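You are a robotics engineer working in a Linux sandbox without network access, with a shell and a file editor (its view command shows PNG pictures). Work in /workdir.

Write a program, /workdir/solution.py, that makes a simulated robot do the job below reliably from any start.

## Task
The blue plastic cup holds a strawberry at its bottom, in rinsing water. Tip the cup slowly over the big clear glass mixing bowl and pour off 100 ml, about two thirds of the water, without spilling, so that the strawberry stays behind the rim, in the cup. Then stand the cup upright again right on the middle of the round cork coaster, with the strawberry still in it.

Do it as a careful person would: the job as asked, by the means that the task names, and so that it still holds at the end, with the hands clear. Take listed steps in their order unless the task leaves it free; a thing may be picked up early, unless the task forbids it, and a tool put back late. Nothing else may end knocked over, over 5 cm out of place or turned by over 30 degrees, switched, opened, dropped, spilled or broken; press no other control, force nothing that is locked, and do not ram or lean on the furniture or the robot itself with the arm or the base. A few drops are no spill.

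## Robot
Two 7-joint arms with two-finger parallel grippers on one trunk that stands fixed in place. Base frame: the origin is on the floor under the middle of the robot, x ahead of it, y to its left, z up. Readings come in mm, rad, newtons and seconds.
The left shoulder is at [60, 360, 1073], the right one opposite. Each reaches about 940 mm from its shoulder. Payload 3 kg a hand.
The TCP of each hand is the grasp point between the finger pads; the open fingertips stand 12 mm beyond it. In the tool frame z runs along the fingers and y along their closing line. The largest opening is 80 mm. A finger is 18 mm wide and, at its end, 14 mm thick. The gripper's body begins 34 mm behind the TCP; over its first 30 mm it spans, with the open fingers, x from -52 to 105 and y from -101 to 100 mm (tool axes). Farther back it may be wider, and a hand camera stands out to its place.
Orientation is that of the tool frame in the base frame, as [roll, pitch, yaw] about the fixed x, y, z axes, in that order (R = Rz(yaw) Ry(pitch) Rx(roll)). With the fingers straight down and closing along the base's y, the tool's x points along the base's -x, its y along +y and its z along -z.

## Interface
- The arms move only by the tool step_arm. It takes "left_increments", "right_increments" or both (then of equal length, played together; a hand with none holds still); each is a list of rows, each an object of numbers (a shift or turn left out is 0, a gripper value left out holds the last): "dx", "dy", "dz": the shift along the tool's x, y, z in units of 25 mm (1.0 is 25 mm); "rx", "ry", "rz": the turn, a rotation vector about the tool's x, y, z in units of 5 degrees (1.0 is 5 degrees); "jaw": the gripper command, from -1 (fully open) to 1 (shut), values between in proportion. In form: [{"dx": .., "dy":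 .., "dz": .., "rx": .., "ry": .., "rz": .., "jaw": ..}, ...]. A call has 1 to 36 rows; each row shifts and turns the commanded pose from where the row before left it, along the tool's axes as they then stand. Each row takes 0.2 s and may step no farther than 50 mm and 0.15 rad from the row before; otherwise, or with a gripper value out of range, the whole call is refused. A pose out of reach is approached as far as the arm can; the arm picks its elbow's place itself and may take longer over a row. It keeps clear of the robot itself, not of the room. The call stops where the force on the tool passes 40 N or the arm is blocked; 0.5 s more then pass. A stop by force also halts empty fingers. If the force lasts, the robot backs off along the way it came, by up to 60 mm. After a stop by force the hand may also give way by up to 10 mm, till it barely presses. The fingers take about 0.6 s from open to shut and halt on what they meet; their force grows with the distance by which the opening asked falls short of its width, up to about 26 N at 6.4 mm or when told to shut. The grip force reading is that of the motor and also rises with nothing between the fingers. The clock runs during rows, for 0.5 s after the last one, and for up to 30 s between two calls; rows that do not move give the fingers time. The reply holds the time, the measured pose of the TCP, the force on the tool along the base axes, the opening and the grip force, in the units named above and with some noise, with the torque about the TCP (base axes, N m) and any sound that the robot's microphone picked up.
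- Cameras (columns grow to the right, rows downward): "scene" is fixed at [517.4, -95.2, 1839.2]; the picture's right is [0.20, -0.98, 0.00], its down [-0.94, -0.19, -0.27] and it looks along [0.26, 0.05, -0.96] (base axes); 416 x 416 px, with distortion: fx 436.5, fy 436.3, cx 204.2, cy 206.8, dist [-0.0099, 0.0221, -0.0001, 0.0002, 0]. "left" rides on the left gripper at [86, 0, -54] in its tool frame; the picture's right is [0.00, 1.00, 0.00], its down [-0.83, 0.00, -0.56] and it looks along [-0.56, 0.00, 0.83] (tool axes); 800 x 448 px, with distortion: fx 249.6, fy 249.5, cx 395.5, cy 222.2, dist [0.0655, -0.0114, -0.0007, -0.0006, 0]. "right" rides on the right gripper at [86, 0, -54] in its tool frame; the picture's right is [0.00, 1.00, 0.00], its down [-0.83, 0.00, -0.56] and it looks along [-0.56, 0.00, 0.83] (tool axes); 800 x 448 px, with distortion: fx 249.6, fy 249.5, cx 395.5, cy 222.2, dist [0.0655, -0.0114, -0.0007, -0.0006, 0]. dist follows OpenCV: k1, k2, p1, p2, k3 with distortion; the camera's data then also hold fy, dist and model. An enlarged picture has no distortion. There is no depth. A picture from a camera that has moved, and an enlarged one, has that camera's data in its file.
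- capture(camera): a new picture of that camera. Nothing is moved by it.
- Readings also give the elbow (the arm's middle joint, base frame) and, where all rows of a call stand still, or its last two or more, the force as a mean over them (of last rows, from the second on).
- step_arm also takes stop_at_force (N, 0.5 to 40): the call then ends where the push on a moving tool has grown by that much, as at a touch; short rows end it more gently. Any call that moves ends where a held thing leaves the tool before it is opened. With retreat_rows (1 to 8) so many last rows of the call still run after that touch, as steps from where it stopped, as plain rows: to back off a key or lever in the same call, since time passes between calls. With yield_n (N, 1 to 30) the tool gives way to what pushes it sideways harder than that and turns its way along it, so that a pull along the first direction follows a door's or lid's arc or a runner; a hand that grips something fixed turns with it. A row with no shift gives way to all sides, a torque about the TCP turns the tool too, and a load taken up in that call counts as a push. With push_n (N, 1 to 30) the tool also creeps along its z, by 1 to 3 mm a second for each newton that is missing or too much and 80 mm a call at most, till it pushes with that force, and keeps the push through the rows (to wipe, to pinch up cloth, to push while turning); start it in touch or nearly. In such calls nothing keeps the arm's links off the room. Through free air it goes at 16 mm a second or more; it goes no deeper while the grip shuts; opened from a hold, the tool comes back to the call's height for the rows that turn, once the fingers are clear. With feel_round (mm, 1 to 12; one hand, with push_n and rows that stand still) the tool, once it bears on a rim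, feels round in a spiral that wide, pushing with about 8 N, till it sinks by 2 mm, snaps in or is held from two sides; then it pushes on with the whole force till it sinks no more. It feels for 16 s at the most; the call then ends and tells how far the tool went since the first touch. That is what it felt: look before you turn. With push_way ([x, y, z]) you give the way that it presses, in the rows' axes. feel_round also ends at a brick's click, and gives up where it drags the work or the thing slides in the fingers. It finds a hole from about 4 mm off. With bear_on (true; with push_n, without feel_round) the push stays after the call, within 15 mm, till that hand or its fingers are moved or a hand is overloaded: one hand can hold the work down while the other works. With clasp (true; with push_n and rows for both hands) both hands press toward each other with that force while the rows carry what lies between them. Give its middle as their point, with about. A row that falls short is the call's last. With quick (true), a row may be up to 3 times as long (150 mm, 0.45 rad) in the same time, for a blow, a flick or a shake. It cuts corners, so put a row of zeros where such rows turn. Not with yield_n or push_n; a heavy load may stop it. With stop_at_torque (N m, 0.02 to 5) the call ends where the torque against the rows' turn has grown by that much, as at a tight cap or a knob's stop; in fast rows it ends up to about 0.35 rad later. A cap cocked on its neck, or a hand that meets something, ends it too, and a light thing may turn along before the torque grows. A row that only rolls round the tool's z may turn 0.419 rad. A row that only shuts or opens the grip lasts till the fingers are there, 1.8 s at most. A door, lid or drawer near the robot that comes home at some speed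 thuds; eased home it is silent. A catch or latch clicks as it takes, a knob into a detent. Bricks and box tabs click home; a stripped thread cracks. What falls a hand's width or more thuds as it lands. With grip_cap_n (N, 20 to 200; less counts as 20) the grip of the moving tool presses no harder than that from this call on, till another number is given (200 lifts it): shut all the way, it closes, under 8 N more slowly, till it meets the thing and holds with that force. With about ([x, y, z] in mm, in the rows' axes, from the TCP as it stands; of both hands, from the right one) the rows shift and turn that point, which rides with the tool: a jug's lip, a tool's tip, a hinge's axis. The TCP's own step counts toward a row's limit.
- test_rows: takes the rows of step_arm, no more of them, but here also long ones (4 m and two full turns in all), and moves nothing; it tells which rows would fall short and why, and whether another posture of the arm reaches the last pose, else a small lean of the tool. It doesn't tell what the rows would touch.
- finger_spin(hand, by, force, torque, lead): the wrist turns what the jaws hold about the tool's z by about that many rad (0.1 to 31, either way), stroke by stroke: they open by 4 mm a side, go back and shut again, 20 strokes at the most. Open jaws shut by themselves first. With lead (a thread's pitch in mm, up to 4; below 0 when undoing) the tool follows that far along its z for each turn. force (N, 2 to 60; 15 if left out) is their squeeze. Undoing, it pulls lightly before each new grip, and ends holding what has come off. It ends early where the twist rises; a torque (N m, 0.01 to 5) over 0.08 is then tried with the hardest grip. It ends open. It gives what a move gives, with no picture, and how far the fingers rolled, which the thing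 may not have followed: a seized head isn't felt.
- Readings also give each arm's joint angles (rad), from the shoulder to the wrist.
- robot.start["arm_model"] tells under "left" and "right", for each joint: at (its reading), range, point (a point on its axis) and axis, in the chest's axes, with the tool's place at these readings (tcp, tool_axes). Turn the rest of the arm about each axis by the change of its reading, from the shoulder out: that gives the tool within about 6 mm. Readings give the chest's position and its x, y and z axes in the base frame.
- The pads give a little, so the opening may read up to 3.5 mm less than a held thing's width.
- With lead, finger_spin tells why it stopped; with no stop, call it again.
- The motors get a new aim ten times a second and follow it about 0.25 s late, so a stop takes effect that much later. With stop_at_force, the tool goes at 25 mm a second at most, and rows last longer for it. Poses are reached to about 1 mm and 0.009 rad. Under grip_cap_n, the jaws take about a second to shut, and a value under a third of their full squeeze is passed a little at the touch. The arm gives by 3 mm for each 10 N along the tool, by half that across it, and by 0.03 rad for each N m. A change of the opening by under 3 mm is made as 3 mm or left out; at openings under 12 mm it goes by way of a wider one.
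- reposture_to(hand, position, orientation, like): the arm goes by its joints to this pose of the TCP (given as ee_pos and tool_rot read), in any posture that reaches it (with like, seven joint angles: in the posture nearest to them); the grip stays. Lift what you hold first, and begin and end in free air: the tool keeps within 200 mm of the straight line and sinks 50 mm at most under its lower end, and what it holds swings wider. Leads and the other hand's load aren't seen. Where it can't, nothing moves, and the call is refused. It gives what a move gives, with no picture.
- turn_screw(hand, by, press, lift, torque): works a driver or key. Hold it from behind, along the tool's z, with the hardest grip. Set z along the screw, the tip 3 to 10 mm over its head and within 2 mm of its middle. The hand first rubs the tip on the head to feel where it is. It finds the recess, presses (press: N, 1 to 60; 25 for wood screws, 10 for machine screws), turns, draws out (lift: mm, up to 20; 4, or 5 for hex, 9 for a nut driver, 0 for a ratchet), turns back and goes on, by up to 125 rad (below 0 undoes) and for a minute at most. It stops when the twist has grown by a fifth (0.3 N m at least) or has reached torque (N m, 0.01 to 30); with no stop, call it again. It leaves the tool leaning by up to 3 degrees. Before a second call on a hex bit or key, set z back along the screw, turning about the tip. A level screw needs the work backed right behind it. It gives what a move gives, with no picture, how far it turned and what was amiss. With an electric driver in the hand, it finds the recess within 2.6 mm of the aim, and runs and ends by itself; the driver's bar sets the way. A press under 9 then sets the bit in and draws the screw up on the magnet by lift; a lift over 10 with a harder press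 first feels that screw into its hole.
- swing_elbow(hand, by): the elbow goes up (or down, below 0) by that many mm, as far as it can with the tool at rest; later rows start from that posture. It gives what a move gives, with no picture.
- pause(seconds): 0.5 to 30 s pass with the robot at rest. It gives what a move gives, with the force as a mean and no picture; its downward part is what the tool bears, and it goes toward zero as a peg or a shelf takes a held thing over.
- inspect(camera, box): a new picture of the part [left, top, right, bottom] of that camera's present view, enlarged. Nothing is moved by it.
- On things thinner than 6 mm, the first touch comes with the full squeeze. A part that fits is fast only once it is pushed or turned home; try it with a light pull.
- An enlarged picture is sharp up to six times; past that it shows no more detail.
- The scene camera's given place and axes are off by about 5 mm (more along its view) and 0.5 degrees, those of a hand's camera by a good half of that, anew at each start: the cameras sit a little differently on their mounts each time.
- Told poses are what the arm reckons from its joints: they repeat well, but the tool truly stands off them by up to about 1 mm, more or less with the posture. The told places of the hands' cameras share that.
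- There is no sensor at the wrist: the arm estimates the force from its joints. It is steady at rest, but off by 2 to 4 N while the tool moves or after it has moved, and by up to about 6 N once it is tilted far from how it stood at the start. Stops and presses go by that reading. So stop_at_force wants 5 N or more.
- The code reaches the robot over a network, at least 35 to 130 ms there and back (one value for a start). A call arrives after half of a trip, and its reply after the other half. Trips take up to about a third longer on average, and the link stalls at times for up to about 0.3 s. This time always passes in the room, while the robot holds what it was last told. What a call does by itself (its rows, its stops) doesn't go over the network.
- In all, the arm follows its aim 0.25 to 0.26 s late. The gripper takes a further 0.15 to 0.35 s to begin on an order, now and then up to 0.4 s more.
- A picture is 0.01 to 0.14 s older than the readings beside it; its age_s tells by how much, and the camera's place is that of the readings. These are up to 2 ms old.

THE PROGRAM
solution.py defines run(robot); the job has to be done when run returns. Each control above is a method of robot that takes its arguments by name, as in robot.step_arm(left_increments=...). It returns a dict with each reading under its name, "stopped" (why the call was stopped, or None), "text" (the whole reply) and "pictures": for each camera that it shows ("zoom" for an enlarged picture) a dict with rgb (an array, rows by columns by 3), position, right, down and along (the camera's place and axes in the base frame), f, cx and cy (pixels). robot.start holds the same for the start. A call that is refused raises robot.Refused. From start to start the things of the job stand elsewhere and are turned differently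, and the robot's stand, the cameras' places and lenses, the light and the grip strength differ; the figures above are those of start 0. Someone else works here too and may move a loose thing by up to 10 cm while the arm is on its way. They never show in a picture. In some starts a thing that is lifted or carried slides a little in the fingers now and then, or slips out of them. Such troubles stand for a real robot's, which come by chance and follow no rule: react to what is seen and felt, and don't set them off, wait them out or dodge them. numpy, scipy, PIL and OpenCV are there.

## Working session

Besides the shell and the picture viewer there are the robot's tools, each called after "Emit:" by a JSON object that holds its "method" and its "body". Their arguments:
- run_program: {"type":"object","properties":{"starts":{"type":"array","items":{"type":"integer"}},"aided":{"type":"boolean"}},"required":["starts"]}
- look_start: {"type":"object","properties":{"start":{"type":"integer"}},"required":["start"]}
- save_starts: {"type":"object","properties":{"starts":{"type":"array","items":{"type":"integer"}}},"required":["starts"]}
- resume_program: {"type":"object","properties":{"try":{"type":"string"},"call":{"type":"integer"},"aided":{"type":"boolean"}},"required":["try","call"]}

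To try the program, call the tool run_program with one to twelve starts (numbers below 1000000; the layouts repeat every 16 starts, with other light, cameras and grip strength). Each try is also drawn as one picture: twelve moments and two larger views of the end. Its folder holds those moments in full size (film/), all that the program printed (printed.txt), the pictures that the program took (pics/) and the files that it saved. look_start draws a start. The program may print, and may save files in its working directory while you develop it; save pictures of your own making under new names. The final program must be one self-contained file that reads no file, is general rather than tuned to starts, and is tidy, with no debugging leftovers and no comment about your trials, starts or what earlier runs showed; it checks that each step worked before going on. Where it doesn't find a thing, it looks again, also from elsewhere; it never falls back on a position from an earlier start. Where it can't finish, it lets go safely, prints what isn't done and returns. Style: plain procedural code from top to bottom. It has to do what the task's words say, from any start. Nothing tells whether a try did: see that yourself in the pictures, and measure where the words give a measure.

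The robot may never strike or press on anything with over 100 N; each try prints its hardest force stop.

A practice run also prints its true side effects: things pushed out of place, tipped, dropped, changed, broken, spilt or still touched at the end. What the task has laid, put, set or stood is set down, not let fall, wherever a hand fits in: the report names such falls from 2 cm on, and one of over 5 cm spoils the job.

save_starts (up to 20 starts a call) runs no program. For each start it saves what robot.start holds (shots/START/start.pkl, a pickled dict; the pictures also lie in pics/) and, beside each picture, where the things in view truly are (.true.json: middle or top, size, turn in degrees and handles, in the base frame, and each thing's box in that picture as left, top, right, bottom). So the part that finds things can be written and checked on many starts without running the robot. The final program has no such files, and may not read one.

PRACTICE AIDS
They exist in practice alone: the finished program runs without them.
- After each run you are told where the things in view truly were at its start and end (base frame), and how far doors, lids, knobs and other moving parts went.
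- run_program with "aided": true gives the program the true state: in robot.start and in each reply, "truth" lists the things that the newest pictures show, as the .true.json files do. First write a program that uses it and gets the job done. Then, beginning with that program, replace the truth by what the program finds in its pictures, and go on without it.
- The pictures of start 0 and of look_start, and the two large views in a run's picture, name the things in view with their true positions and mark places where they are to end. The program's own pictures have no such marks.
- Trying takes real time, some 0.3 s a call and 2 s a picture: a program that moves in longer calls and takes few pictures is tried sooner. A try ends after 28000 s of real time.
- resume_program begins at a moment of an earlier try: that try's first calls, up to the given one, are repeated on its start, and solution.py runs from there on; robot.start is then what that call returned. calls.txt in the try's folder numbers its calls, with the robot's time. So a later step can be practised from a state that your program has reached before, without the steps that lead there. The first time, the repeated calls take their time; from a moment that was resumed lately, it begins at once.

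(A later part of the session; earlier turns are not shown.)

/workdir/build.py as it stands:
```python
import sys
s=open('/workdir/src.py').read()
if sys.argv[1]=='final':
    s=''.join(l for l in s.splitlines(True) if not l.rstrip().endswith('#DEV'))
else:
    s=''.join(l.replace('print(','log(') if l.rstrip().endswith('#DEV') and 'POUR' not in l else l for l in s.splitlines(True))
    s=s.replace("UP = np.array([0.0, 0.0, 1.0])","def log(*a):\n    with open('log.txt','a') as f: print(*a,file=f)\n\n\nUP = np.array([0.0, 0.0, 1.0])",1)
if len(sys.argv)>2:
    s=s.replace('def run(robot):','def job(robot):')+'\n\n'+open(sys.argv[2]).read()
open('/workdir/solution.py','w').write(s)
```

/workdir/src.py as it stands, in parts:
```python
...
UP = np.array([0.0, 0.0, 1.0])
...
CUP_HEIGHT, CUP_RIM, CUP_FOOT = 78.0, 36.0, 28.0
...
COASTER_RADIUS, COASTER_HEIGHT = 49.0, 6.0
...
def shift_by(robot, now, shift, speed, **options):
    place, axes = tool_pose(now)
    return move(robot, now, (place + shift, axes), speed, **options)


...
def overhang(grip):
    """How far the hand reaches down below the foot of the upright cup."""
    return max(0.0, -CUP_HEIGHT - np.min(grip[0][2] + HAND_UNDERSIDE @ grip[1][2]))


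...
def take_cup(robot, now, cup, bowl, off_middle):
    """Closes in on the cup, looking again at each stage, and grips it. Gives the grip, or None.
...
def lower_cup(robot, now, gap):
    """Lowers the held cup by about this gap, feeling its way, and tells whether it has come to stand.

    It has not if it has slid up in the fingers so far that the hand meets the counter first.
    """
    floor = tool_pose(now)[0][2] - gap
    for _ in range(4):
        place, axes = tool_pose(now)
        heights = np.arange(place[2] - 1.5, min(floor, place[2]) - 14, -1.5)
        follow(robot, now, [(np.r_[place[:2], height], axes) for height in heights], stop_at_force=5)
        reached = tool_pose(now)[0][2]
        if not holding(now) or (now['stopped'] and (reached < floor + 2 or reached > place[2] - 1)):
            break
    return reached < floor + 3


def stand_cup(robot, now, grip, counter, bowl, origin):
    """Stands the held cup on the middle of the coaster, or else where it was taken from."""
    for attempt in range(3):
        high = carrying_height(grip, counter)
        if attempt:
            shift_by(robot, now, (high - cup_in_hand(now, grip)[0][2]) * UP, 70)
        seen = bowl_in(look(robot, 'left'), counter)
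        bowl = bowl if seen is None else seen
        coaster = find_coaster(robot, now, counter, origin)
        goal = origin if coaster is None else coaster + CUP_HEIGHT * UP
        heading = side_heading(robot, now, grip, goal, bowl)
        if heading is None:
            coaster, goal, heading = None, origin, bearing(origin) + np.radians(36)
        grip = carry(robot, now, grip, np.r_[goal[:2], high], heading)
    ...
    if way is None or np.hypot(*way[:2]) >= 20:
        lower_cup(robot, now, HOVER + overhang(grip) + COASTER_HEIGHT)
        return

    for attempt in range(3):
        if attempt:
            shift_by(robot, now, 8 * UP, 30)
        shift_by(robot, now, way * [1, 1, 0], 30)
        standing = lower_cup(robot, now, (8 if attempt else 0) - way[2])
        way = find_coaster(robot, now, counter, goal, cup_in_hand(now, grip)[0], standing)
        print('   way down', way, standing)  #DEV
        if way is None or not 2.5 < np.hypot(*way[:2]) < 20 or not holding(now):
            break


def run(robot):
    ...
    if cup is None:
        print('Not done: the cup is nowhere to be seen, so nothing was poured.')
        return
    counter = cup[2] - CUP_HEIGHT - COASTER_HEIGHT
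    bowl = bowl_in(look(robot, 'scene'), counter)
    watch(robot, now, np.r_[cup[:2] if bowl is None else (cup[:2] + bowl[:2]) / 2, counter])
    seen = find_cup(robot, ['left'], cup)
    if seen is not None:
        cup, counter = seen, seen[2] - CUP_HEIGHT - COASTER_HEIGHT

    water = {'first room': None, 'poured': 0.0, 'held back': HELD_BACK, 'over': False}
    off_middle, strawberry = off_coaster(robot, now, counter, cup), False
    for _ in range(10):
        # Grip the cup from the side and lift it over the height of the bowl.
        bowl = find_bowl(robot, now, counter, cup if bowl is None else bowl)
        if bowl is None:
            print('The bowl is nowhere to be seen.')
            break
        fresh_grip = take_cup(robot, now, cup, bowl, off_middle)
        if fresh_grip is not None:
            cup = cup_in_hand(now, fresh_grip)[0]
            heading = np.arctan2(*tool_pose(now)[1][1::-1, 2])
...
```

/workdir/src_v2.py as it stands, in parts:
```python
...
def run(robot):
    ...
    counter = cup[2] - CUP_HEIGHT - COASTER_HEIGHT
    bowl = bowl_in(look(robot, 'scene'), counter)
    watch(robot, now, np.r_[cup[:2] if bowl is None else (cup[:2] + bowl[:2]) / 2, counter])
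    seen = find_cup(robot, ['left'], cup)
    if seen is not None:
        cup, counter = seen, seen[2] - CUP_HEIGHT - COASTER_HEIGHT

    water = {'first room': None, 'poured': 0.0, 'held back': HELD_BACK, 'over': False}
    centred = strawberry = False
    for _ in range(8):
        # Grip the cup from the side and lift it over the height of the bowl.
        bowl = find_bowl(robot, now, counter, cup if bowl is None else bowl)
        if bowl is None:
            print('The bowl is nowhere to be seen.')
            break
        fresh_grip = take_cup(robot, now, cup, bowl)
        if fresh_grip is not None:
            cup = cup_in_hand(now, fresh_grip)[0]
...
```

View /workdir/runs/035_start5307/film.png

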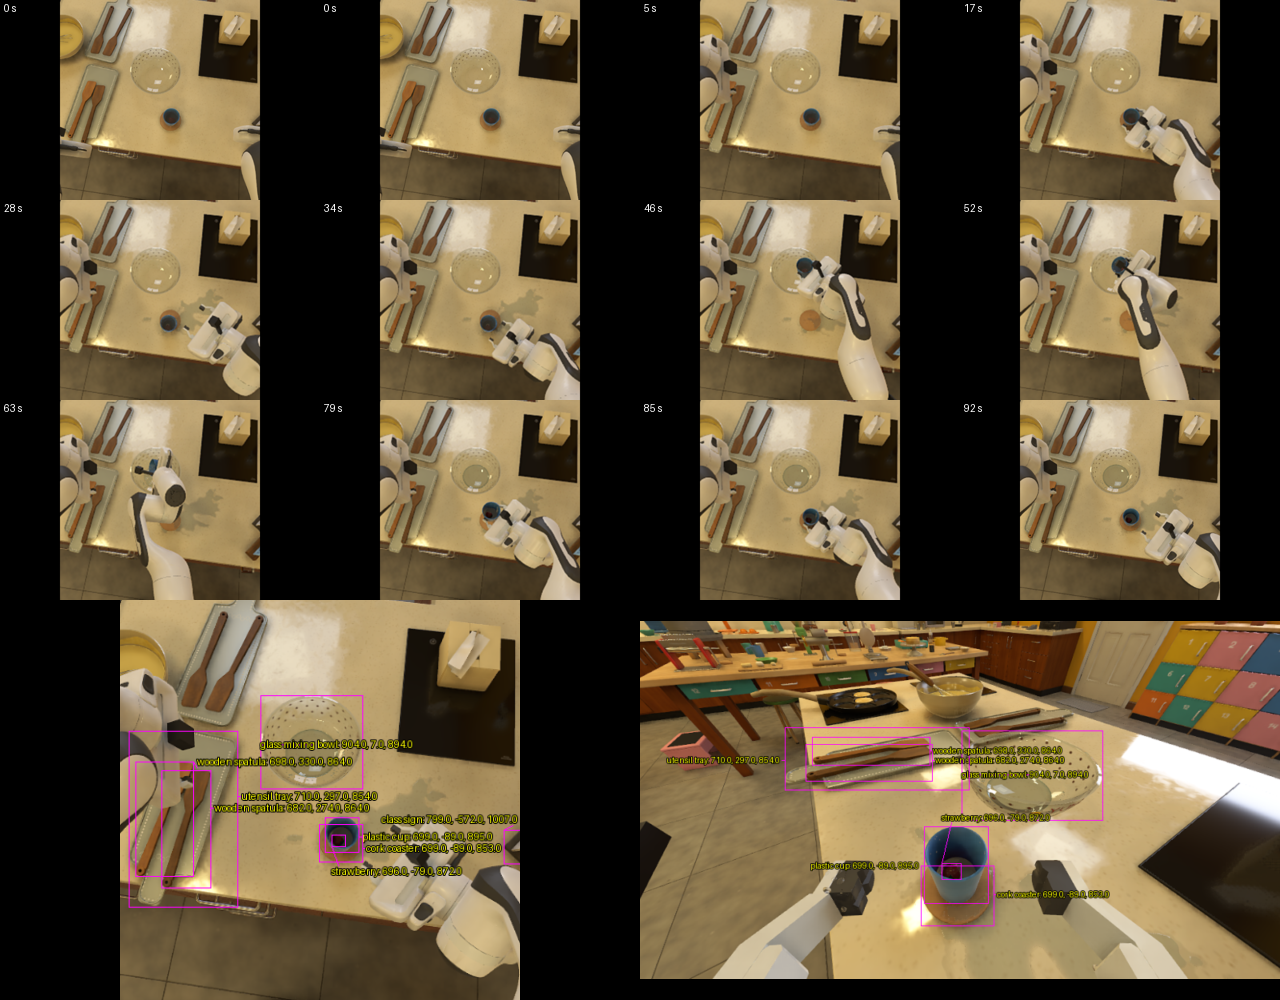

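View /workdir/runs/035_start5302/film.png

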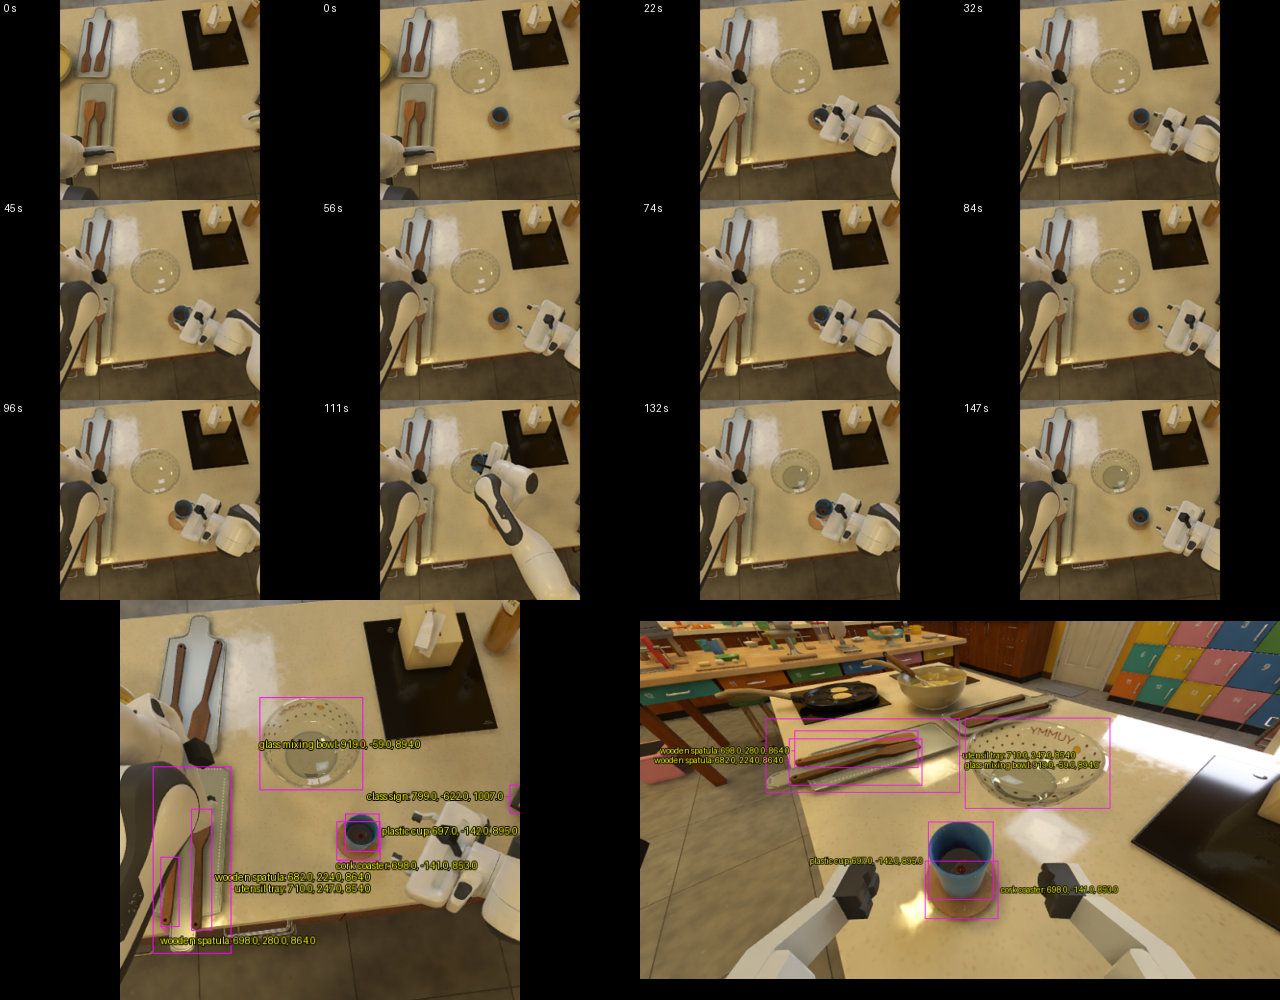

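```bash
cd /workdir && cut -c1-170 runs/035_start5307/calls.txt | grep -v 'capture\|inspect\|test_rows' | head -14 | tr '\n' ';'; echo; cut -c1-170 runs/035_start5302/calls.txt | grep -v 'capture\|inspect\|test_rows' | tr '\n' ';'; ls runs/035_start5306/pics | tail -30
```

```text
4 4.2 s step_arm;11 11.4 s step_arm;13 13.3 s step_arm;16 15.0 s step_arm;18 17.1 s step_arm;20 18.9 s step_arm;21 21.9 s step_arm;22 23.0 s pause;23 24.8 s step_arm;24 26.6 s step_arm;25 28.4 s step_arm;32 31.1 s step_arm;34 33.0 s step_arm;37 34.5 s step_arm;
4 4.0 s step_arm;11 11.2 s step_arm;13 13.1 s step_arm;16 14.6 s step_arm;18 16.6 s step_arm;20 18.9 s step_arm;21 20.7 s step_arm;22 21.7 s pause;23 22.9 s step_arm;24 24.6 s step_arm;25 26.4 s step_arm;32 29.0 s step_arm;34 30.8 s step_arm;37 32.4 s step_arm;39 34.4 s step_arm;41 36.8 s step_arm;42 39.9 s step_arm;44 41.2 s step_arm;51 43.3 s step_arm;53 45.1 s step_arm;57 46.9 s step_arm;58 49.9 s step_arm;59 51.0 s pause;62 52.3 s step_arm;63 54.1 s step_arm;64 55.9 s step_arm;71 58.0 s step_arm;73 59.8 s step_arm;76 61.2 s step_arm;78 63.2 s step_arm;80 65.6 s step_arm;81 68.3 s step_arm;83 69.6 s step_arm;90 71.7 s step_arm;92 73.6 s step_arm;96 75.3 s step_arm;97 78.0 s step_arm;98 79.1 s pause;101 80.5 s step_arm;102 82.3 s step_arm;103 84.0 s step_arm;110 86.1 s step_arm;112 88.0 s step_arm;115 89.5 s step_arm;117 91.6 s step_arm;119 93.8 s step_arm;120 96.4 s step_arm;124 100.6 s step_arm;130 102.4 s pause;132 103.7 s step_arm;133 106.1 s step_arm;136 111.1 s step_arm;139 114.8 s step_arm;142 117.0 s step_arm;145 119.0 s pause;146 124.2 s step_arm;147 125.8 s pause;151 127.2 s pause;158 131.9 s step_arm;160 133.3 s step_arm;162 135.2 s step_arm;166 136.9 s step_arm;167 140.7 s step_arm;168 141.8 s pause;171 143.3 s step_arm;172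 145.1 s step_arm;173 146.9 s step_arm;062_zoom.json
062_zoom.png
063_right.json
063_right.png
064_left.json
064_left.png
065_left.json
065_left.png
066_zoom.json
066_zoom.png
070_right.json
070_right.png
072_right.json
072_right.png
073_left.json
073_left.png
074_zoom.json
074_zoom.png
079_left.json
079_left.png
080_zoom.json
080_zoom.png
085_left.json
085_left.png
086_zoom.json
086_zoom.png
087_left.json
087_left.png
088_zoom.json
088_zoom.png
```

```bash
cd /workdir && python3 - <<'EOF'
from PIL import Image, ImageDraw
import glob
ds = sorted(glob.glob('runs/035_start*'))
W = Image.new('RGB', (4*400, 3*300))
for i, d in enumerate(ds):
    im = Image.open(d + '/film.png').convert('RGB').crop((870, 700, 1170, 940)).resize((400, 300), Image.LANCZOS)
    ImageDraw.Draw(im).text((4, 4), d[-4:], fill=(255, 0, 0))
    W.paste(im, (i % 4 * 400, i // 4 * 300))
W.save('m.png')
EOF
cat h_move.py
```

```text
class Proxy:
    def __init__(self, robot, start):
        self._r, self.start = robot, start
    def __getattr__(self, k):
        return getattr(self._r, k)


def run(robot):
    global find_cup
    now = dict(robot.start)
    home = tool_pose(now)
    cup = find_cup(robot, ['scene'])
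    counter = 850.0
    bowl = bowl_in(look(robot, 'scene'), counter)
    key = min(WAYS, key=lambda k: apart(k, [t for t in robot.start['truth'] if 'glass' in t['name']][0]['centre']))
    way, stale = np.array(WAYS[key][:2] + (0.0,)), WAYS[key][2]
    print('harness', way, stale)
    cup = np.array([700.0, min((-90, -140, -190), key=lambda y: abs(y - cup[1])), 934.0])
    grip = take_cup(robot, now, cup, bowl)
    shift_by(robot, now, 8 * UP, 20)
    shift_by(robot, now, way, 50)
    lower_cup(robot, now, 14)
    let_go(robot, now)
    move(robot, now, home)
    real, count = find_cup, [0]
    def patched(robot, cameras, expected=None):
        count[0] += 1
        return cup.copy() if count[0] <= stale else real(robot, cameras, expected)
    find_cup = patched
    log('=== job')
    job(Proxy(robot, now))


WAYS = {(907, -19): (0.0, -100.0, 2), (917, -33): (0.0, 100.0, 2), (904, -97): (-100.0, 0.0, 2), (919, -30): (70.0, -70.0, 0),
        (907, -124): (55.0, 20.0, 2), (919, -59): (-70.0, -70.0, 0)}
```

View /workdir/m.png

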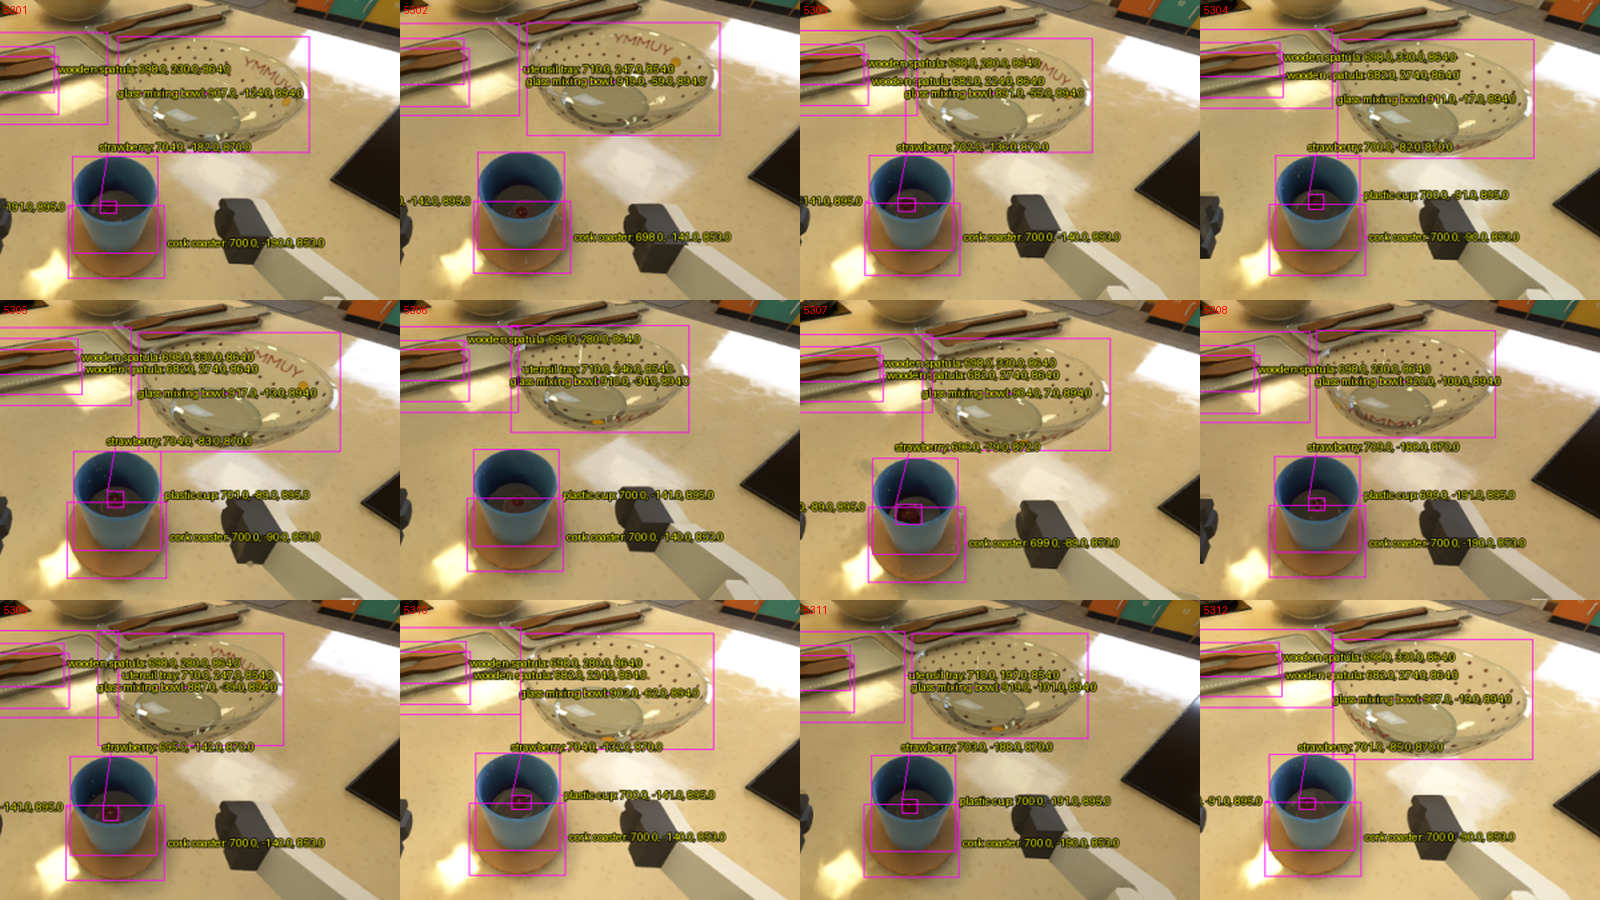

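```bash
cd /workdir && python3 - <<'EOF'
s = open('h_move.py').read()
s = s.replace('global find_cup', 'global find_cup, off_coaster')
s = s.replace('take_cup(robot, now, cup, bowl)', 'take_cup(robot, now, cup, bowl, 50.0)')
s = s.replace("    find_cup = patched\n", """    find_cup = patched
    real_off = off_coaster
    off_coaster = lambda *a: 0.5 if stale and count[0] <= stale else real_off(*a)
""")
s = s.replace('(907, -124): (55.0, 20.0, 2)', '(907, -124): (14.0, 14.0, 2)')
open('h_move.py', 'w').write(s)
EOF
python3 build.py dev h_move.py
```

```text
(no output)
```

Emit:
{"method": "run_program", "body": {"starts": [0,1,2,3,5,6], "aided": true}}

```text
start 0: the program ran to its end; ended at 112 s after 100 calls; force stops 0; side effects: none; picture: runs/036_start0/film.png
truly, at the start (base frame, mm): plastic cup middle [700.0, -90.0, 895.0], turned 180.0 degrees; glass mixing bowl middle [907.0, -19.0, 894.0], turned -86.0 degrees; wooden spatula middle [682.0, 274.0, 864.0], turned -4.0 degrees; wooden spatula middle [698.0, 330.0, 864.0], turned -8.0 degrees; utensil tray middle [710.0, 296.0, 854.0], turned -6.0 degrees; cork coaster middle [700.0, -90.0, 853.0], turned 180.0 degrees; table card stand middle [625.0, -490.0, 891.0], turned 140.0 degrees
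truly, at the end (base frame, mm): plastic cup middle [699.0, -92.0, 895.0], turned -173.0 degrees; glass mixing bowl middle [907.0, -19.0, 894.0], turned -86.0 degrees; strawberry middle [708.0, -85.0, 870.0], turned -127.0 degrees; cork coaster middle [700.0, -90.0, 853.0], turned 180.0 degrees; wooden spatula middle [682.0, 274.0, 864.0], turned -4.0 degrees; utensil tray middle [710.0, 296.0, 854.0], turned -6.0 degrees; wooden spatula middle [698.0, 330.0, 864.0], turned -8.0 degrees; table card stand middle [625.0, -490.0, 891.0], turned 140.0 degrees; class sign middle [799.0, -573.0, 1007.0], turned 140.0 degrees
truly, parts that move: top mould drawer slides from 0 (shut) to 240 (open) mm: 0 at the start, 0 to 0 on the way, 0 at the end
harness [   0. -100.    0.] 2
POUR first 47.7 last 61.5 steepest 61.4 room 145.7 held back 6.6 poured 98.0
Poured 98 ml.

start 1: the program ran to its end; ended at 108 s after 101 calls; force stops 0; side effects: none; picture: runs/036_start1/film.png
truly, at the start (base frame, mm): plastic cup middle [700.0, -140.0, 895.0], turned 180.0 degrees; glass mixing bowl middle [917.0, -33.0, 894.0], turned -15.0 degrees; cork coaster middle [700.0, -140.0, 853.0], turned 180.0 degrees; wooden spatula middle [682.0, 224.0, 864.0], turned -4.0 degrees; wooden spatula middle [698.0, 280.0, 864.0], turned -8.0 degrees; utensil tray middle [710.0, 246.0, 854.0], turned -6.0 degrees; table card stand middle [625.0, -540.0, 891.0], turned 140.0 degrees
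truly, at the end (base frame, mm): plastic cup middle [700.0, -140.0, 895.0], turned 172.0 degrees; glass mixing bowl middle [917.0, -33.0, 894.0], turned -15.0 degrees; strawberry middle [705.0, -136.0, 870.0], turned 171.0 degrees; cork coaster middle [700.0, -140.0, 853.0], turned 180.0 degrees; wooden spatula middle [682.0, 224.0, 864.0], turned -4.0 degrees; utensil tray middle [710.0, 246.0, 854.0], turned -6.0 degrees; wooden spatula middle [698.0, 280.0, 864.0], turned -8.0 degrees; table card stand middle [625.0, -540.0, 891.0], turned 140.0 degrees; class sign middle [799.0, -623.0, 1007.0], turned 140.0 degrees
truly, parts that move: top mould drawer slides from 0 (shut) to 240 (open) mm: 0 at the start, 0 to 0 on the way, 0 at the end
harness [  0. 100.   0.] 2
POUR first 47.4 last 61.4 steepest 61.6 room 150.1 held back 2.9 poured 102.7
Poured 103 ml.

start 2: the program ran to its end; ended at 111 s after 100 calls; force stops 0; side effects: none; picture: runs/036_start2/film.png
truly, at the start (base frame, mm): plastic cup middle [700.0, -190.0, 895.0], turned 180.0 degrees; glass mixing bowl middle [904.0, -97.0, 894.0], turned 91.0 degrees; wooden spatula middle [682.0, 174.0, 864.0], turned -4.0 degrees; wooden spatula middle [698.0, 230.0, 864.0], turned -8.0 degrees; utensil tray middle [710.0, 197.0, 854.0], turned -6.0 degrees
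truly, at the end (base frame, mm): plastic cup middle [699.0, -190.0, 895.0], turned 177.0 degrees; glass mixing bowl middle [904.0, -97.0, 894.0], turned 91.0 degrees; strawberry middle [702.0, -184.0, 870.0], turned 149.0 degrees; cork coaster middle [700.0, -190.0, 853.0], turned 180.0 degrees; wooden spatula middle [682.0, 174.0, 864.0], turned -4.0 degrees; utensil tray middle [710.0, 197.0, 854.0], turned -6.0 degrees; wooden spatula middle [698.0, 230.0, 864.0], turned -8.0 degrees; table card stand middle [625.0, -590.0, 891.0], turned 140.0 degrees
truly, parts that move: top mould drawer slides from 0 (shut) to 240 (open) mm: 0 at the start, 0 to 0 on the way, 0 at the end
harness [-100.    0.    0.] 2
POUR first 48.0 last 61.6 steepest 61.3 room 150.1 held back 2.0 poured 102.1
Poured 102 ml.

start 3: the program ran to its end; ended at 351 s after 451 calls; force stops 0; side effects: none; picture: runs/036_start3/film.png
truly, at the start (base frame, mm): plastic cup middle [700.0, -90.0, 895.0], turned 180.0 degrees; glass mixing bowl middle [919.0, -30.0, 894.0], turned -8.0 degrees; wooden spatula middle [682.0, 274.0, 864.0], turned -4.0 degrees; wooden spatula middle [698.0, 330.0, 864.0], turned -8.0 degrees; utensil tray middle [710.0, 296.0, 854.0], turned -6.0 degrees; table card stand middle [625.0, -490.0, 891.0], turned 140.0 degrees
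truly, at the end (base frame, mm): plastic cup middle [699.0, -97.0, 895.0], turned -177.0 degrees; glass mixing bowl middle [919.0, -30.0, 894.0], turned -8.0 degrees; strawberry middle [705.0, -92.0, 870.0], turned 155.0 degrees; cork coaster middle [701.0, -90.0, 853.0], turned -180.0 degrees; wooden spatula middle [682.0, 274.0, 864.0], turned -4.0 degrees; utensil tray middle [710.0, 296.0, 854.0], turned -6.0 degrees; table card stand middle [625.0, -490.0, 891.0], turned 140.0 degrees; wooden spatula middle [698.0, 330.0, 864.0], turned -8.0 degrees; class sign middle [799.0, -573.0, 1007.0], turned 140.0 degrees
truly, parts that move: top mould drawer slides from 0 (shut) to 240 (open) mm: 0 at the start, 0 to 0 on the way, 0 at the end; middle hob power key slides from 0 (shut) to 2 (open) mm: -0 at the start, -0 to -0 on the way, -0 at the end
harness [ 70. -70.   0.] 0
POUR first 47.7 last 61.5 steepest 61.9 room 148.2 held back 5.8 poured 100.5
Poured 101 ml.
Not done: the cup was not seen standing on the middle of the coaster.

start 5: the program ran to its end; ended at 100 s after 95 calls; force stops 0; side effects: none; picture: runs/036_start5/film.png
truly, at the start (base frame, mm): plastic cup middle [700.0, -190.0, 895.0], turned 180.0 degrees; glass mixing bowl middle [907.0, -124.0, 894.0], turned 70.0 degrees; wooden spatula middle [682.0, 174.0, 864.0], turned -4.0 degrees; wooden spatula middle [698.0, 230.0, 864.0], turned -8.0 degrees; utensil tray middle [710.0, 197.0, 854.0], turned -6.0 degrees
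truly, at the end (base frame, mm): plastic cup middle [698.0, -188.0, 895.0], turned 179.0 degrees; glass mixing bowl middle [907.0, -124.0, 894.0], turned 70.0 degrees; strawberry middle [703.0, -186.0, 870.0], turned -98.0 degrees; cork coaster middle [700.0, -190.0, 853.0], turned 180.0 degrees; wooden spatula middle [682.0, 174.0, 864.0], turned -4.0 degrees; utensil tray middle [710.0, 197.0, 854.0], turned -6.0 degrees; wooden spatula middle [698.0, 230.0, 864.0], turned -8.0 degrees; table card stand middle [625.0, -590.0, 891.0], turned 140.0 degrees
truly, parts that move: top mould drawer slides from 0 (shut) to 240 (open) mm: 0 at the start, 0 to 0 on the way, 0 at the end
harness [14. 14.  0.] 2
POUR first 47.0 last 61.3 steepest 61.1 room 149.0 held back 2.2 poured 102.0
Poured 102 ml.

start 6: the program ran to its end; ended at 371 s after 451 calls; force stops 0; side effects: none; picture: runs/036_start6/film.png
truly, at the start (base frame, mm): plastic cup middle [700.0, -140.0, 895.0], turned 180.0 degrees; glass mixing bowl middle [919.0, -59.0, 894.0], turned 104.0 degrees; table card stand middle [625.0, -540.0, 891.0], turned 140.0 degrees; cork coaster middle [700.0, -140.0, 853.0], turned 180.0 degrees; wooden spatula middle [682.0, 224.0, 864.0], turned -4.0 degrees; wooden spatula middle [698.0, 280.0, 864.0], turned -8.0 degrees; utensil tray middle [710.0, 247.0, 854.0], turned -6.0 degrees
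truly, at the end (base frame, mm): plastic cup middle [701.0, -146.0, 895.0], turned -177.0 degrees; glass mixing bowl middle [919.0, -59.0, 894.0], turned 104.0 degrees; strawberry middle [708.0, -145.0, 870.0], turned 176.0 degrees; cork coaster middle [701.0, -139.0, 853.0], turned -180.0 degrees; wooden spatula middle [682.0, 224.0, 864.0], turned -4.0 degrees; utensil tray middle [710.0, 247.0, 854.0], turned -6.0 degrees; table card stand middle [625.0, -540.0, 891.0], turned 140.0 degrees; wooden spatula middle [698.0, 280.0, 864.0], turned -8.0 degrees; class sign middle [799.0, -622.0, 1007.0], turned 141.0 degrees
truly, parts that move: top mould drawer slides from 0 (shut) to 240 (open) mm: 0 at the start, 0 to 0 on the way, 0 at the end; middle hob power key slides from 0 (shut) to 2 (open) mm: -0 at the start, -0 to -0 on the way, -0 at the end
harness [-70. -70.   0.] 0
POUR first 48.0 last 61.6 steepest 61.5 room 151.3 held back 1.3 poured 103.3
Poured 103 ml.
Not done: the cup was not seen standing on the middle of the coaster.
```

```bash
cd /workdir && python3 - <<'EOF'
s = open('src.py').read()
def rep(a, b):
    global s
    assert s.count(a) == 1, (s.count(a), a)
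    s = s.replace(a, b)
rep('''    """Lowers the held cup by about this gap, feeling its way, and tells whether it has come to stand.

    It has not if it has slid up in the fingers so far that the hand meets the counter first.
    """
''', '''    """Lowers the held cup by about this gap, feeling its way until it bears; tells whether it got that far."""
''')
rep('''    for attempt in range(3):
        if attempt:
            shift_by(robot, now, 8 * UP, 30)
''', '''    # If the cup has slid up in the fingers, the hand may meet the counter while the cup is still just over the coaster.
    hand_clear = overhang(grip) < COASTER_HEIGHT + 2
    for attempt in range(3):
        if attempt:
            shift_by(robot, now, 8 * UP, 30)
''')
rep('''        standing = lower_cup(robot, now, (8 if attempt else 0) - way[2])
''', '''        standing = lower_cup(robot, now, (8 if attempt else 0) - way[2]) or hand_clear
''')
rep('''        cup, counter = seen, seen[2] - CUP_HEIGHT - COASTER_HEIGHT

''', '''        cup, counter = seen, seen[2] - CUP_HEIGHT - COASTER_HEIGHT
    off_middle = off_coaster(robot, now, counter, cup)
    if COASTER_RADIUS < off_middle < np.inf:
        counter = cup[2] - CUP_HEIGHT

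''')
rep('''    off_middle, strawberry = off_coaster(robot, now, counter, cup), False
''', '''    strawberry = False
''')
open('src.py', 'w').write(s)
EOF
python3 build.py dev h_move.py; awk 'length > 120 && !/#DEV/ {print FILENAME": "FNR}' src.py
```

```text
(no output)
```

Emit:
{"method": "run_program", "body": {"starts": [3,6,5], "aided": true}}

```text
start 3: the program ran to its end; ended at 101 s after 99 calls; force stops 0; side effects: none; picture: runs/037_start3/film.png
truly, at the start (base frame, mm): plastic cup middle [700.0, -90.0, 895.0], turned 180.0 degrees; glass mixing bowl middle [919.0, -30.0, 894.0], turned -8.0 degrees; wooden spatula middle [682.0, 274.0, 864.0], turned -4.0 degrees; wooden spatula middle [698.0, 330.0, 864.0], turned -8.0 degrees; utensil tray middle [710.0, 296.0, 854.0], turned -6.0 degrees; table card stand middle [625.0, -490.0, 891.0], turned 140.0 degrees
truly, at the end (base frame, mm): plastic cup middle [700.0, -92.0, 895.0], turned -173.0 degrees; glass mixing bowl middle [919.0, -30.0, 894.0], turned -8.0 degrees; strawberry middle [703.0, -87.0, 870.0], turned -177.0 degrees; cork coaster middle [700.0, -90.0, 853.0], turned -180.0 degrees; wooden spatula middle [682.0, 274.0, 864.0], turned -4.0 degrees; utensil tray middle [710.0, 296.0, 854.0], turned -6.0 degrees; wooden spatula middle [698.0, 330.0, 864.0], turned -8.0 degrees; table card stand middle [625.0, -490.0, 891.0], turned 140.0 degrees; class sign middle [799.0, -573.0, 1007.0], turned 140.0 degrees
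truly, parts that move: top mould drawer slides from 0 (shut) to 240 (open) mm: 0 at the start, 0 to 0 on the way, 0 at the end; middle hob power key slides from 0 (shut) to 2 (open) mm: -0 at the start, -0 to -0 on the way, -0 at the end
harness [ 70. -70.   0.] 0
POUR first 47.7 last 61.5 steepest 61.8 room 148.7 held back 4.8 poured 101.0
Poured 101 ml.

start 6: the program ran to its end; ended at 105 s after 98 calls; force stops 0; side effects: none; picture: runs/037_start6/film.png
truly, at the start (base frame, mm): plastic cup middle [700.0, -140.0, 895.0], turned 180.0 degrees; glass mixing bowl middle [919.0, -59.0, 894.0], turned 104.0 degrees; table card stand middle [625.0, -540.0, 891.0], turned 140.0 degrees; cork coaster middle [700.0, -140.0, 853.0], turned 180.0 degrees; wooden spatula middle [682.0, 224.0, 864.0], turned -4.0 degrees; wooden spatula middle [698.0, 280.0, 864.0], turned -8.0 degrees; utensil tray middle [710.0, 247.0, 854.0], turned -6.0 degrees
truly, at the end (base frame, mm): plastic cup middle [700.0, -141.0, 895.0], turned -176.0 degrees; glass mixing bowl middle [919.0, -59.0, 894.0], turned 104.0 degrees; strawberry middle [704.0, -135.0, 870.0], turned 157.0 degrees; cork coaster middle [700.0, -140.0, 853.0], turned -180.0 degrees; wooden spatula middle [682.0, 224.0, 864.0], turned -4.0 degrees; utensil tray middle [710.0, 247.0, 854.0], turned -6.0 degrees; wooden spatula middle [698.0, 280.0, 864.0], turned -8.0 degrees; table card stand middle [625.0, -540.0, 891.0], turned 140.0 degrees; class sign middle [799.0, -622.0, 1007.0], turned 141.0 degrees
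truly, parts that move: top mould drawer slides from 0 (shut) to 240 (open) mm: 0 at the start, 0 to 0 on the way, 0 at the end
harness [-70. -70.   0.] 0
POUR first 47.7 last 61.5 steepest 62.6 room 150.9 held back 5.2 poured 103.3
Poured 103 ml.

start 5: the program ran to its end; ended at 102 s after 95 calls; force stops 0; side effects: none; picture: runs/037_start5/film.png
truly, at the start (base frame, mm): plastic cup middle [700.0, -190.0, 895.0], turned 180.0 degrees; glass mixing bowl middle [907.0, -124.0, 894.0], turned 70.0 degrees; wooden spatula middle [682.0, 174.0, 864.0], turned -4.0 degrees; wooden spatula middle [698.0, 230.0, 864.0], turned -8.0 degrees; utensil tray middle [710.0, 197.0, 854.0], turned -6.0 degrees
truly, at the end (base frame, mm): plastic cup middle [700.0, -191.0, 895.0], turned 178.0 degrees; glass mixing bowl middle [907.0, -124.0, 894.0], turned 70.0 degrees; strawberry middle [700.0, -192.0, 870.0], turned 168.0 degrees; cork coaster middle [700.0, -190.0, 853.0], turned 180.0 degrees; wooden spatula middle [682.0, 174.0, 864.0], turned -4.0 degrees; utensil tray middle [710.0, 197.0, 854.0], turned -6.0 degrees; wooden spatula middle [698.0, 230.0, 864.0], turned -8.0 degrees; table card stand middle [625.0, -590.0, 891.0], turned 140.0 degrees; class sign middle [799.0, -672.0, 1007.0], turned 141.0 degrees
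truly, parts that move: top mould drawer slides from 0 (shut) to 240 (open) mm: 0 at the start, 0 to 0 on the way, 0 at the end
harness [14. 14.  0.] 2
POUR first 47.4 last 61.4 steepest 62.0 room 150.1 held back 4.0 poured 102.7
Poured 103 ml.
```

```bash
cd /workdir && python3 build.py final && cp solution.py final_v5.py && awk 'length > 120 {print FILENAME": "FNR}' solution.py; grep -n 'DEV\|log.txt\|open(' solution.py; python3 - <<'EOF'
import ast, re
src = open('/workdir/solution.py').read()
t = ast.parse(src)
names = [n.name for n in t.body if isinstance(n, ast.FunctionDef)]
for n in t.body:
    if isinstance(n, ast.Assign):
        names += [x.id for tg in n.targets for x in ast.walk(tg) if isinstance(x, ast.Name)]
print('unused:', [n for n in names if len(re.findall(r'\b%s\b' % n, src)) < 2])
EOF
sed -n 300,348p solution.py; echo ...; sed -n '/^def lower_cup/,$p' solution.py
```

```text
unused: []

def waterline(pic, centre, axis):
    """How far the calm water lies under the rim's middle, or None where no clear waterline shows."""
    turn = leaning(axis)
    eye, up = (pic['position'] - centre) @ turn, UP @ turn
    depths = np.arange(3.0, CUP_DEPTH - 5, 0.1)
    around = circle(1.0, 0.0, 180)
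    height = -depths[:, None] - (CUP_BORE - CUP_TAPER * depths)[:, None] * (around @ up) / up[2]
    wall = (CUP_BORE + CUP_TAPER * height)[..., None] * around + height[..., None] * UP
    at_rim = wall + (eye - wall) * (height / (height - eye[2]))[..., None]
    pixels = project(pic, centre + wall @ turn.T)
    facing = np.sum(unit(eye - wall) * (CUP_TAPER * UP - around), axis=-1)
    seen = in_view(pic, pixels, 3) & (np.linalg.norm(at_rim, axis=-1) < CUP_BORE - 1.5) & (facing > 0.22)
    red, _, blue = channels(pic, 1.0)
    paleness = sample(np.log((red + 12) / (blue + 12)), pixels)
    rise = gaussian_filter1d(gaussian_filter1d(paleness, 6, axis=0, order=1), 1.5, axis=1, mode='wrap') / 0.1
    score = np.sum(np.clip(rise, -0.2, 0.2) * seen, axis=1) / np.maximum(seen.sum(axis=1), 30)
    score -= gaussian_filter1d(score, 40)
    best = np.argmax(score)
    rival = score[np.abs(depths - depths[best]) > 3].max()
    return depths[best] if score[best] > max(0.015, 1.8 * rival) else None


def camera_error(pic, place, axes):
    """How far a hand's camera sits from its given place, in the tool's axes, told by the open fingers' dark pads."""
    grey = np.log(sum(channels(pic, 0.6)) / 3 + 20)
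    ys, zs = PAD_CORNER[1] + np.arange(-9, 9, 0.1), PAD_CORNER[2] + np.arange(-10, 10, 0.1)
    sides, tips = [], []
    for side in (-1, 1):
        face = np.stack(np.broadcast_arrays(PAD_CORNER[0], side * ys[None, :], zs[:, None]), axis=-1)
        shade = sample(grey, project(pic, place + face @ axes.T))
        sides.append(ys[np.argmax(gaussian_filter1d(shade[:50].mean(axis=0), 4, order=1))])
        on_pad = np.abs(ys - sides[-1] + 3.5) < 2
        if not on_pad.any():
            return None
        tips.append(zs[np.argmax(gaussian_filter1d(shade[:, on_pad].mean(axis=1), 4, order=1))])
    scale, sight = np.mean(sides) / PAD_CORNER[1], PAD_CORNER - CAMERA_IN_TOOL
    error = np.array([sight[0] - sight[0] / scale, (sides[0] - sides[1]) / 2 / scale,
                      sight[2] - (np.mean(tips) - CAMERA_IN_TOOL[2]) / scale])
    return error if abs(tips[0] - tips[1]) < 2 and np.linalg.norm(error) < 12 else None


def strawberry_in(pic, centre, axis):
    """Whether something red of a strawberry's size shows through the cup's mouth."""
    red, green, _ = channels(pic, 2.0)
    mouth = np.zeros(red.shape, np.uint8)
    cv2.fillPoly(mouth, [project(pic, centre + circle(CUP_BORE, 0.0) @ leaning(axis).T).astype(np.int32)], 1)
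    inside = redness(red, green)[mouth > 0]
    return inside.size > 0 and np.mean(inside > 0.08) > 0.012
...
def lower_cup(robot, now, gap):
    """Lowers the held cup by about this gap, feeling its way until it bears; tells whether it got that far."""
    floor = tool_pose(now)[0][2] - gap
    for _ in range(4):
        place, axes = tool_pose(now)
        heights = np.arange(place[2] - 1.5, min(floor, place[2]) - 14, -1.5)
        follow(robot, now, [(np.r_[place[:2], height], axes) for height in heights], stop_at_force=5)
        reached = tool_pose(now)[0][2]
        if not holding(now) or (now['stopped'] and (reached < floor + 2 or reached > place[2] - 1)):
            break
    return reached < floor + 3


def stand_cup(robot, now, grip, counter, bowl, origin):
    """Stands the held cup on the middle of the coaster, or else where it was taken from."""
    for attempt in range(3):
        high = carrying_height(grip, counter)
        if attempt:
            shift_by(robot, now, (high - cup_in_hand(now, grip)[0][2]) * UP, 70)
        seen = bowl_in(look(robot, 'left'), counter)
        bowl = bowl if seen is None else seen
        coaster = find_coaster(robot, now, counter, origin)
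        goal = origin if coaster is None else coaster + CUP_HEIGHT * UP
        heading = side_heading(robot, now, grip, goal, bowl)
        if heading is None:
            coaster, goal, heading = None, origin, bearing(origin) + np.radians(36)
        grip = carry(robot, now, grip, np.r_[goal[:2], high], heading)
        grip = carry(robot, now, grip, goal + (HOVER + overhang(grip)) * UP, heading)
        if not holding(now):
            return
        way = None if coaster is None else find_coaster(robot, now, counter, goal, cup_in_hand(now, grip)[0])
        if way is None or np.hypot(*way[:2]) < 20:
            break
    if way is None or np.hypot(*way[:2]) >= 20:
        lower_cup(robot, now, HOVER + overhang(grip) + COASTER_HEIGHT)
        return

    # If the cup has slid up in the fingers, the hand may meet the counter while the cup is still just over the coaster.
    hand_clear = overhang(grip) < COASTER_HEIGHT + 2
    for attempt in range(3):
        if attempt:
            shift_by(robot, now, 8 * UP, 30)
        shift_by(robot, now, way * [1, 1, 0], 30)
        standing = lower_cup(robot, now, (8 if attempt else 0) - way[2]) or hand_clear
        way = find_coaster(robot, now, counter, goal, cup_in_hand(now, grip)[0], standing)
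        if way is None or not 2.5 < np.hypot(*way[:2]) < 20 or not holding(now):
            break


def run(robot):
    now = dict(robot.start)

    # Find the cup, and have the left hand's camera watch it and the bowl.
    cup = find_cup(robot, ['scene', 'left', 'right'])
    for side in (100.0, -250.0):
        if cup is None:
            watch(robot, now, np.array([750.0, side, robot.start['left_ee_pos'][2] - 320]))
            cup = find_cup(robot, ['left', 'scene'])
    if cup is None:
        print('Not done: the cup is nowhere to be seen, so nothing was poured.')
        return
    counter = cup[2] - CUP_HEIGHT - COASTER_HEIGHT
    bowl = bowl_in(look(robot, 'scene'), counter)
    watch(robot, now, np.r_[cup[:2] if bowl is None else (cup[:2] + bowl[:2]) / 2, counter])
    seen = find_cup(robot, ['left'], cup)
    if seen is not None:
        cup, counter = seen, seen[2] - CUP_HEIGHT - COASTER_HEIGHT
    off_middle = off_coaster(robot, now, counter, cup)
    if COASTER_RADIUS < off_middle < np.inf:
        counter = cup[2] - CUP_HEIGHT

    water = {'first room': None, 'poured': 0.0, 'held back': HELD_BACK, 'over': False}
    strawberry = False
    for _ in range(10):
        # Grip the cup from the side and lift it over the height of the bowl.
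        bowl = find_bowl(robot, now, counter, cup if bowl is None else bowl)
        if bowl is None:
            print('The bowl is nowhere to be seen.')
            break
        fresh_grip = take_cup(robot, now, cup, bowl, off_middle)
        if fresh_grip is not None:
            cup = cup_in_hand(now, fresh_grip)[0]
            heading = np.arctan2(*tool_pose(now)[1][1::-1, 2])
            grip = carry(robot, now, fresh_grip, np.r_[cup[:2], carrying_height(fresh_grip, counter)], heading, 50)

            # Pour, see that the strawberry has stayed behind, and stand the cup on the coaster.
            if holding(now) and not water['over'] and pose_gap(grip, fresh_grip)[0] < GREATEST_SLIDE:
                grip, bowl = pour_off(robot, now, grip, fresh_grip, counter, bowl, water)
            if holding(now):
                strawberry = strawberry_in(look(robot, 'right'), *cup_in_hand(now, grip))
                stand_cup(robot, now, grip, counter, bowl, cup)
            if not holding(now):
                print('The cup slipped out of the fingers; water may have been spilt.')
            let_go(robot, now)

        # See where the cup stands now, and go round again if the job asks for it.
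        for camera in viewpoints(robot, now, np.r_[cup[:2], counter]):
            seen = find_cup(robot, [camera], cup)
            if seen is not None:
                break
        if seen is None:
            print('The cup is not to be seen standing upright.')
            off_middle = np.inf
            break
        cup, off_middle = seen, off_coaster(robot, now, counter, seen)
        if water['over'] and not CENTRED < off_middle < np.inf:
            break

    print('Poured %.0f ml.' % water['poured'])
    if abs(water['poured'] - AMOUNT) > 10:
        print('Not done: that is not the %.0f ml asked for.' % AMOUNT)
    if not strawberry:
        print('Not done: the strawberry was not seen in the cup after pouring.')
    if off_middle > CENTRED:
        print('Not done: the cup was not seen standing on the middle of the coaster.')
```

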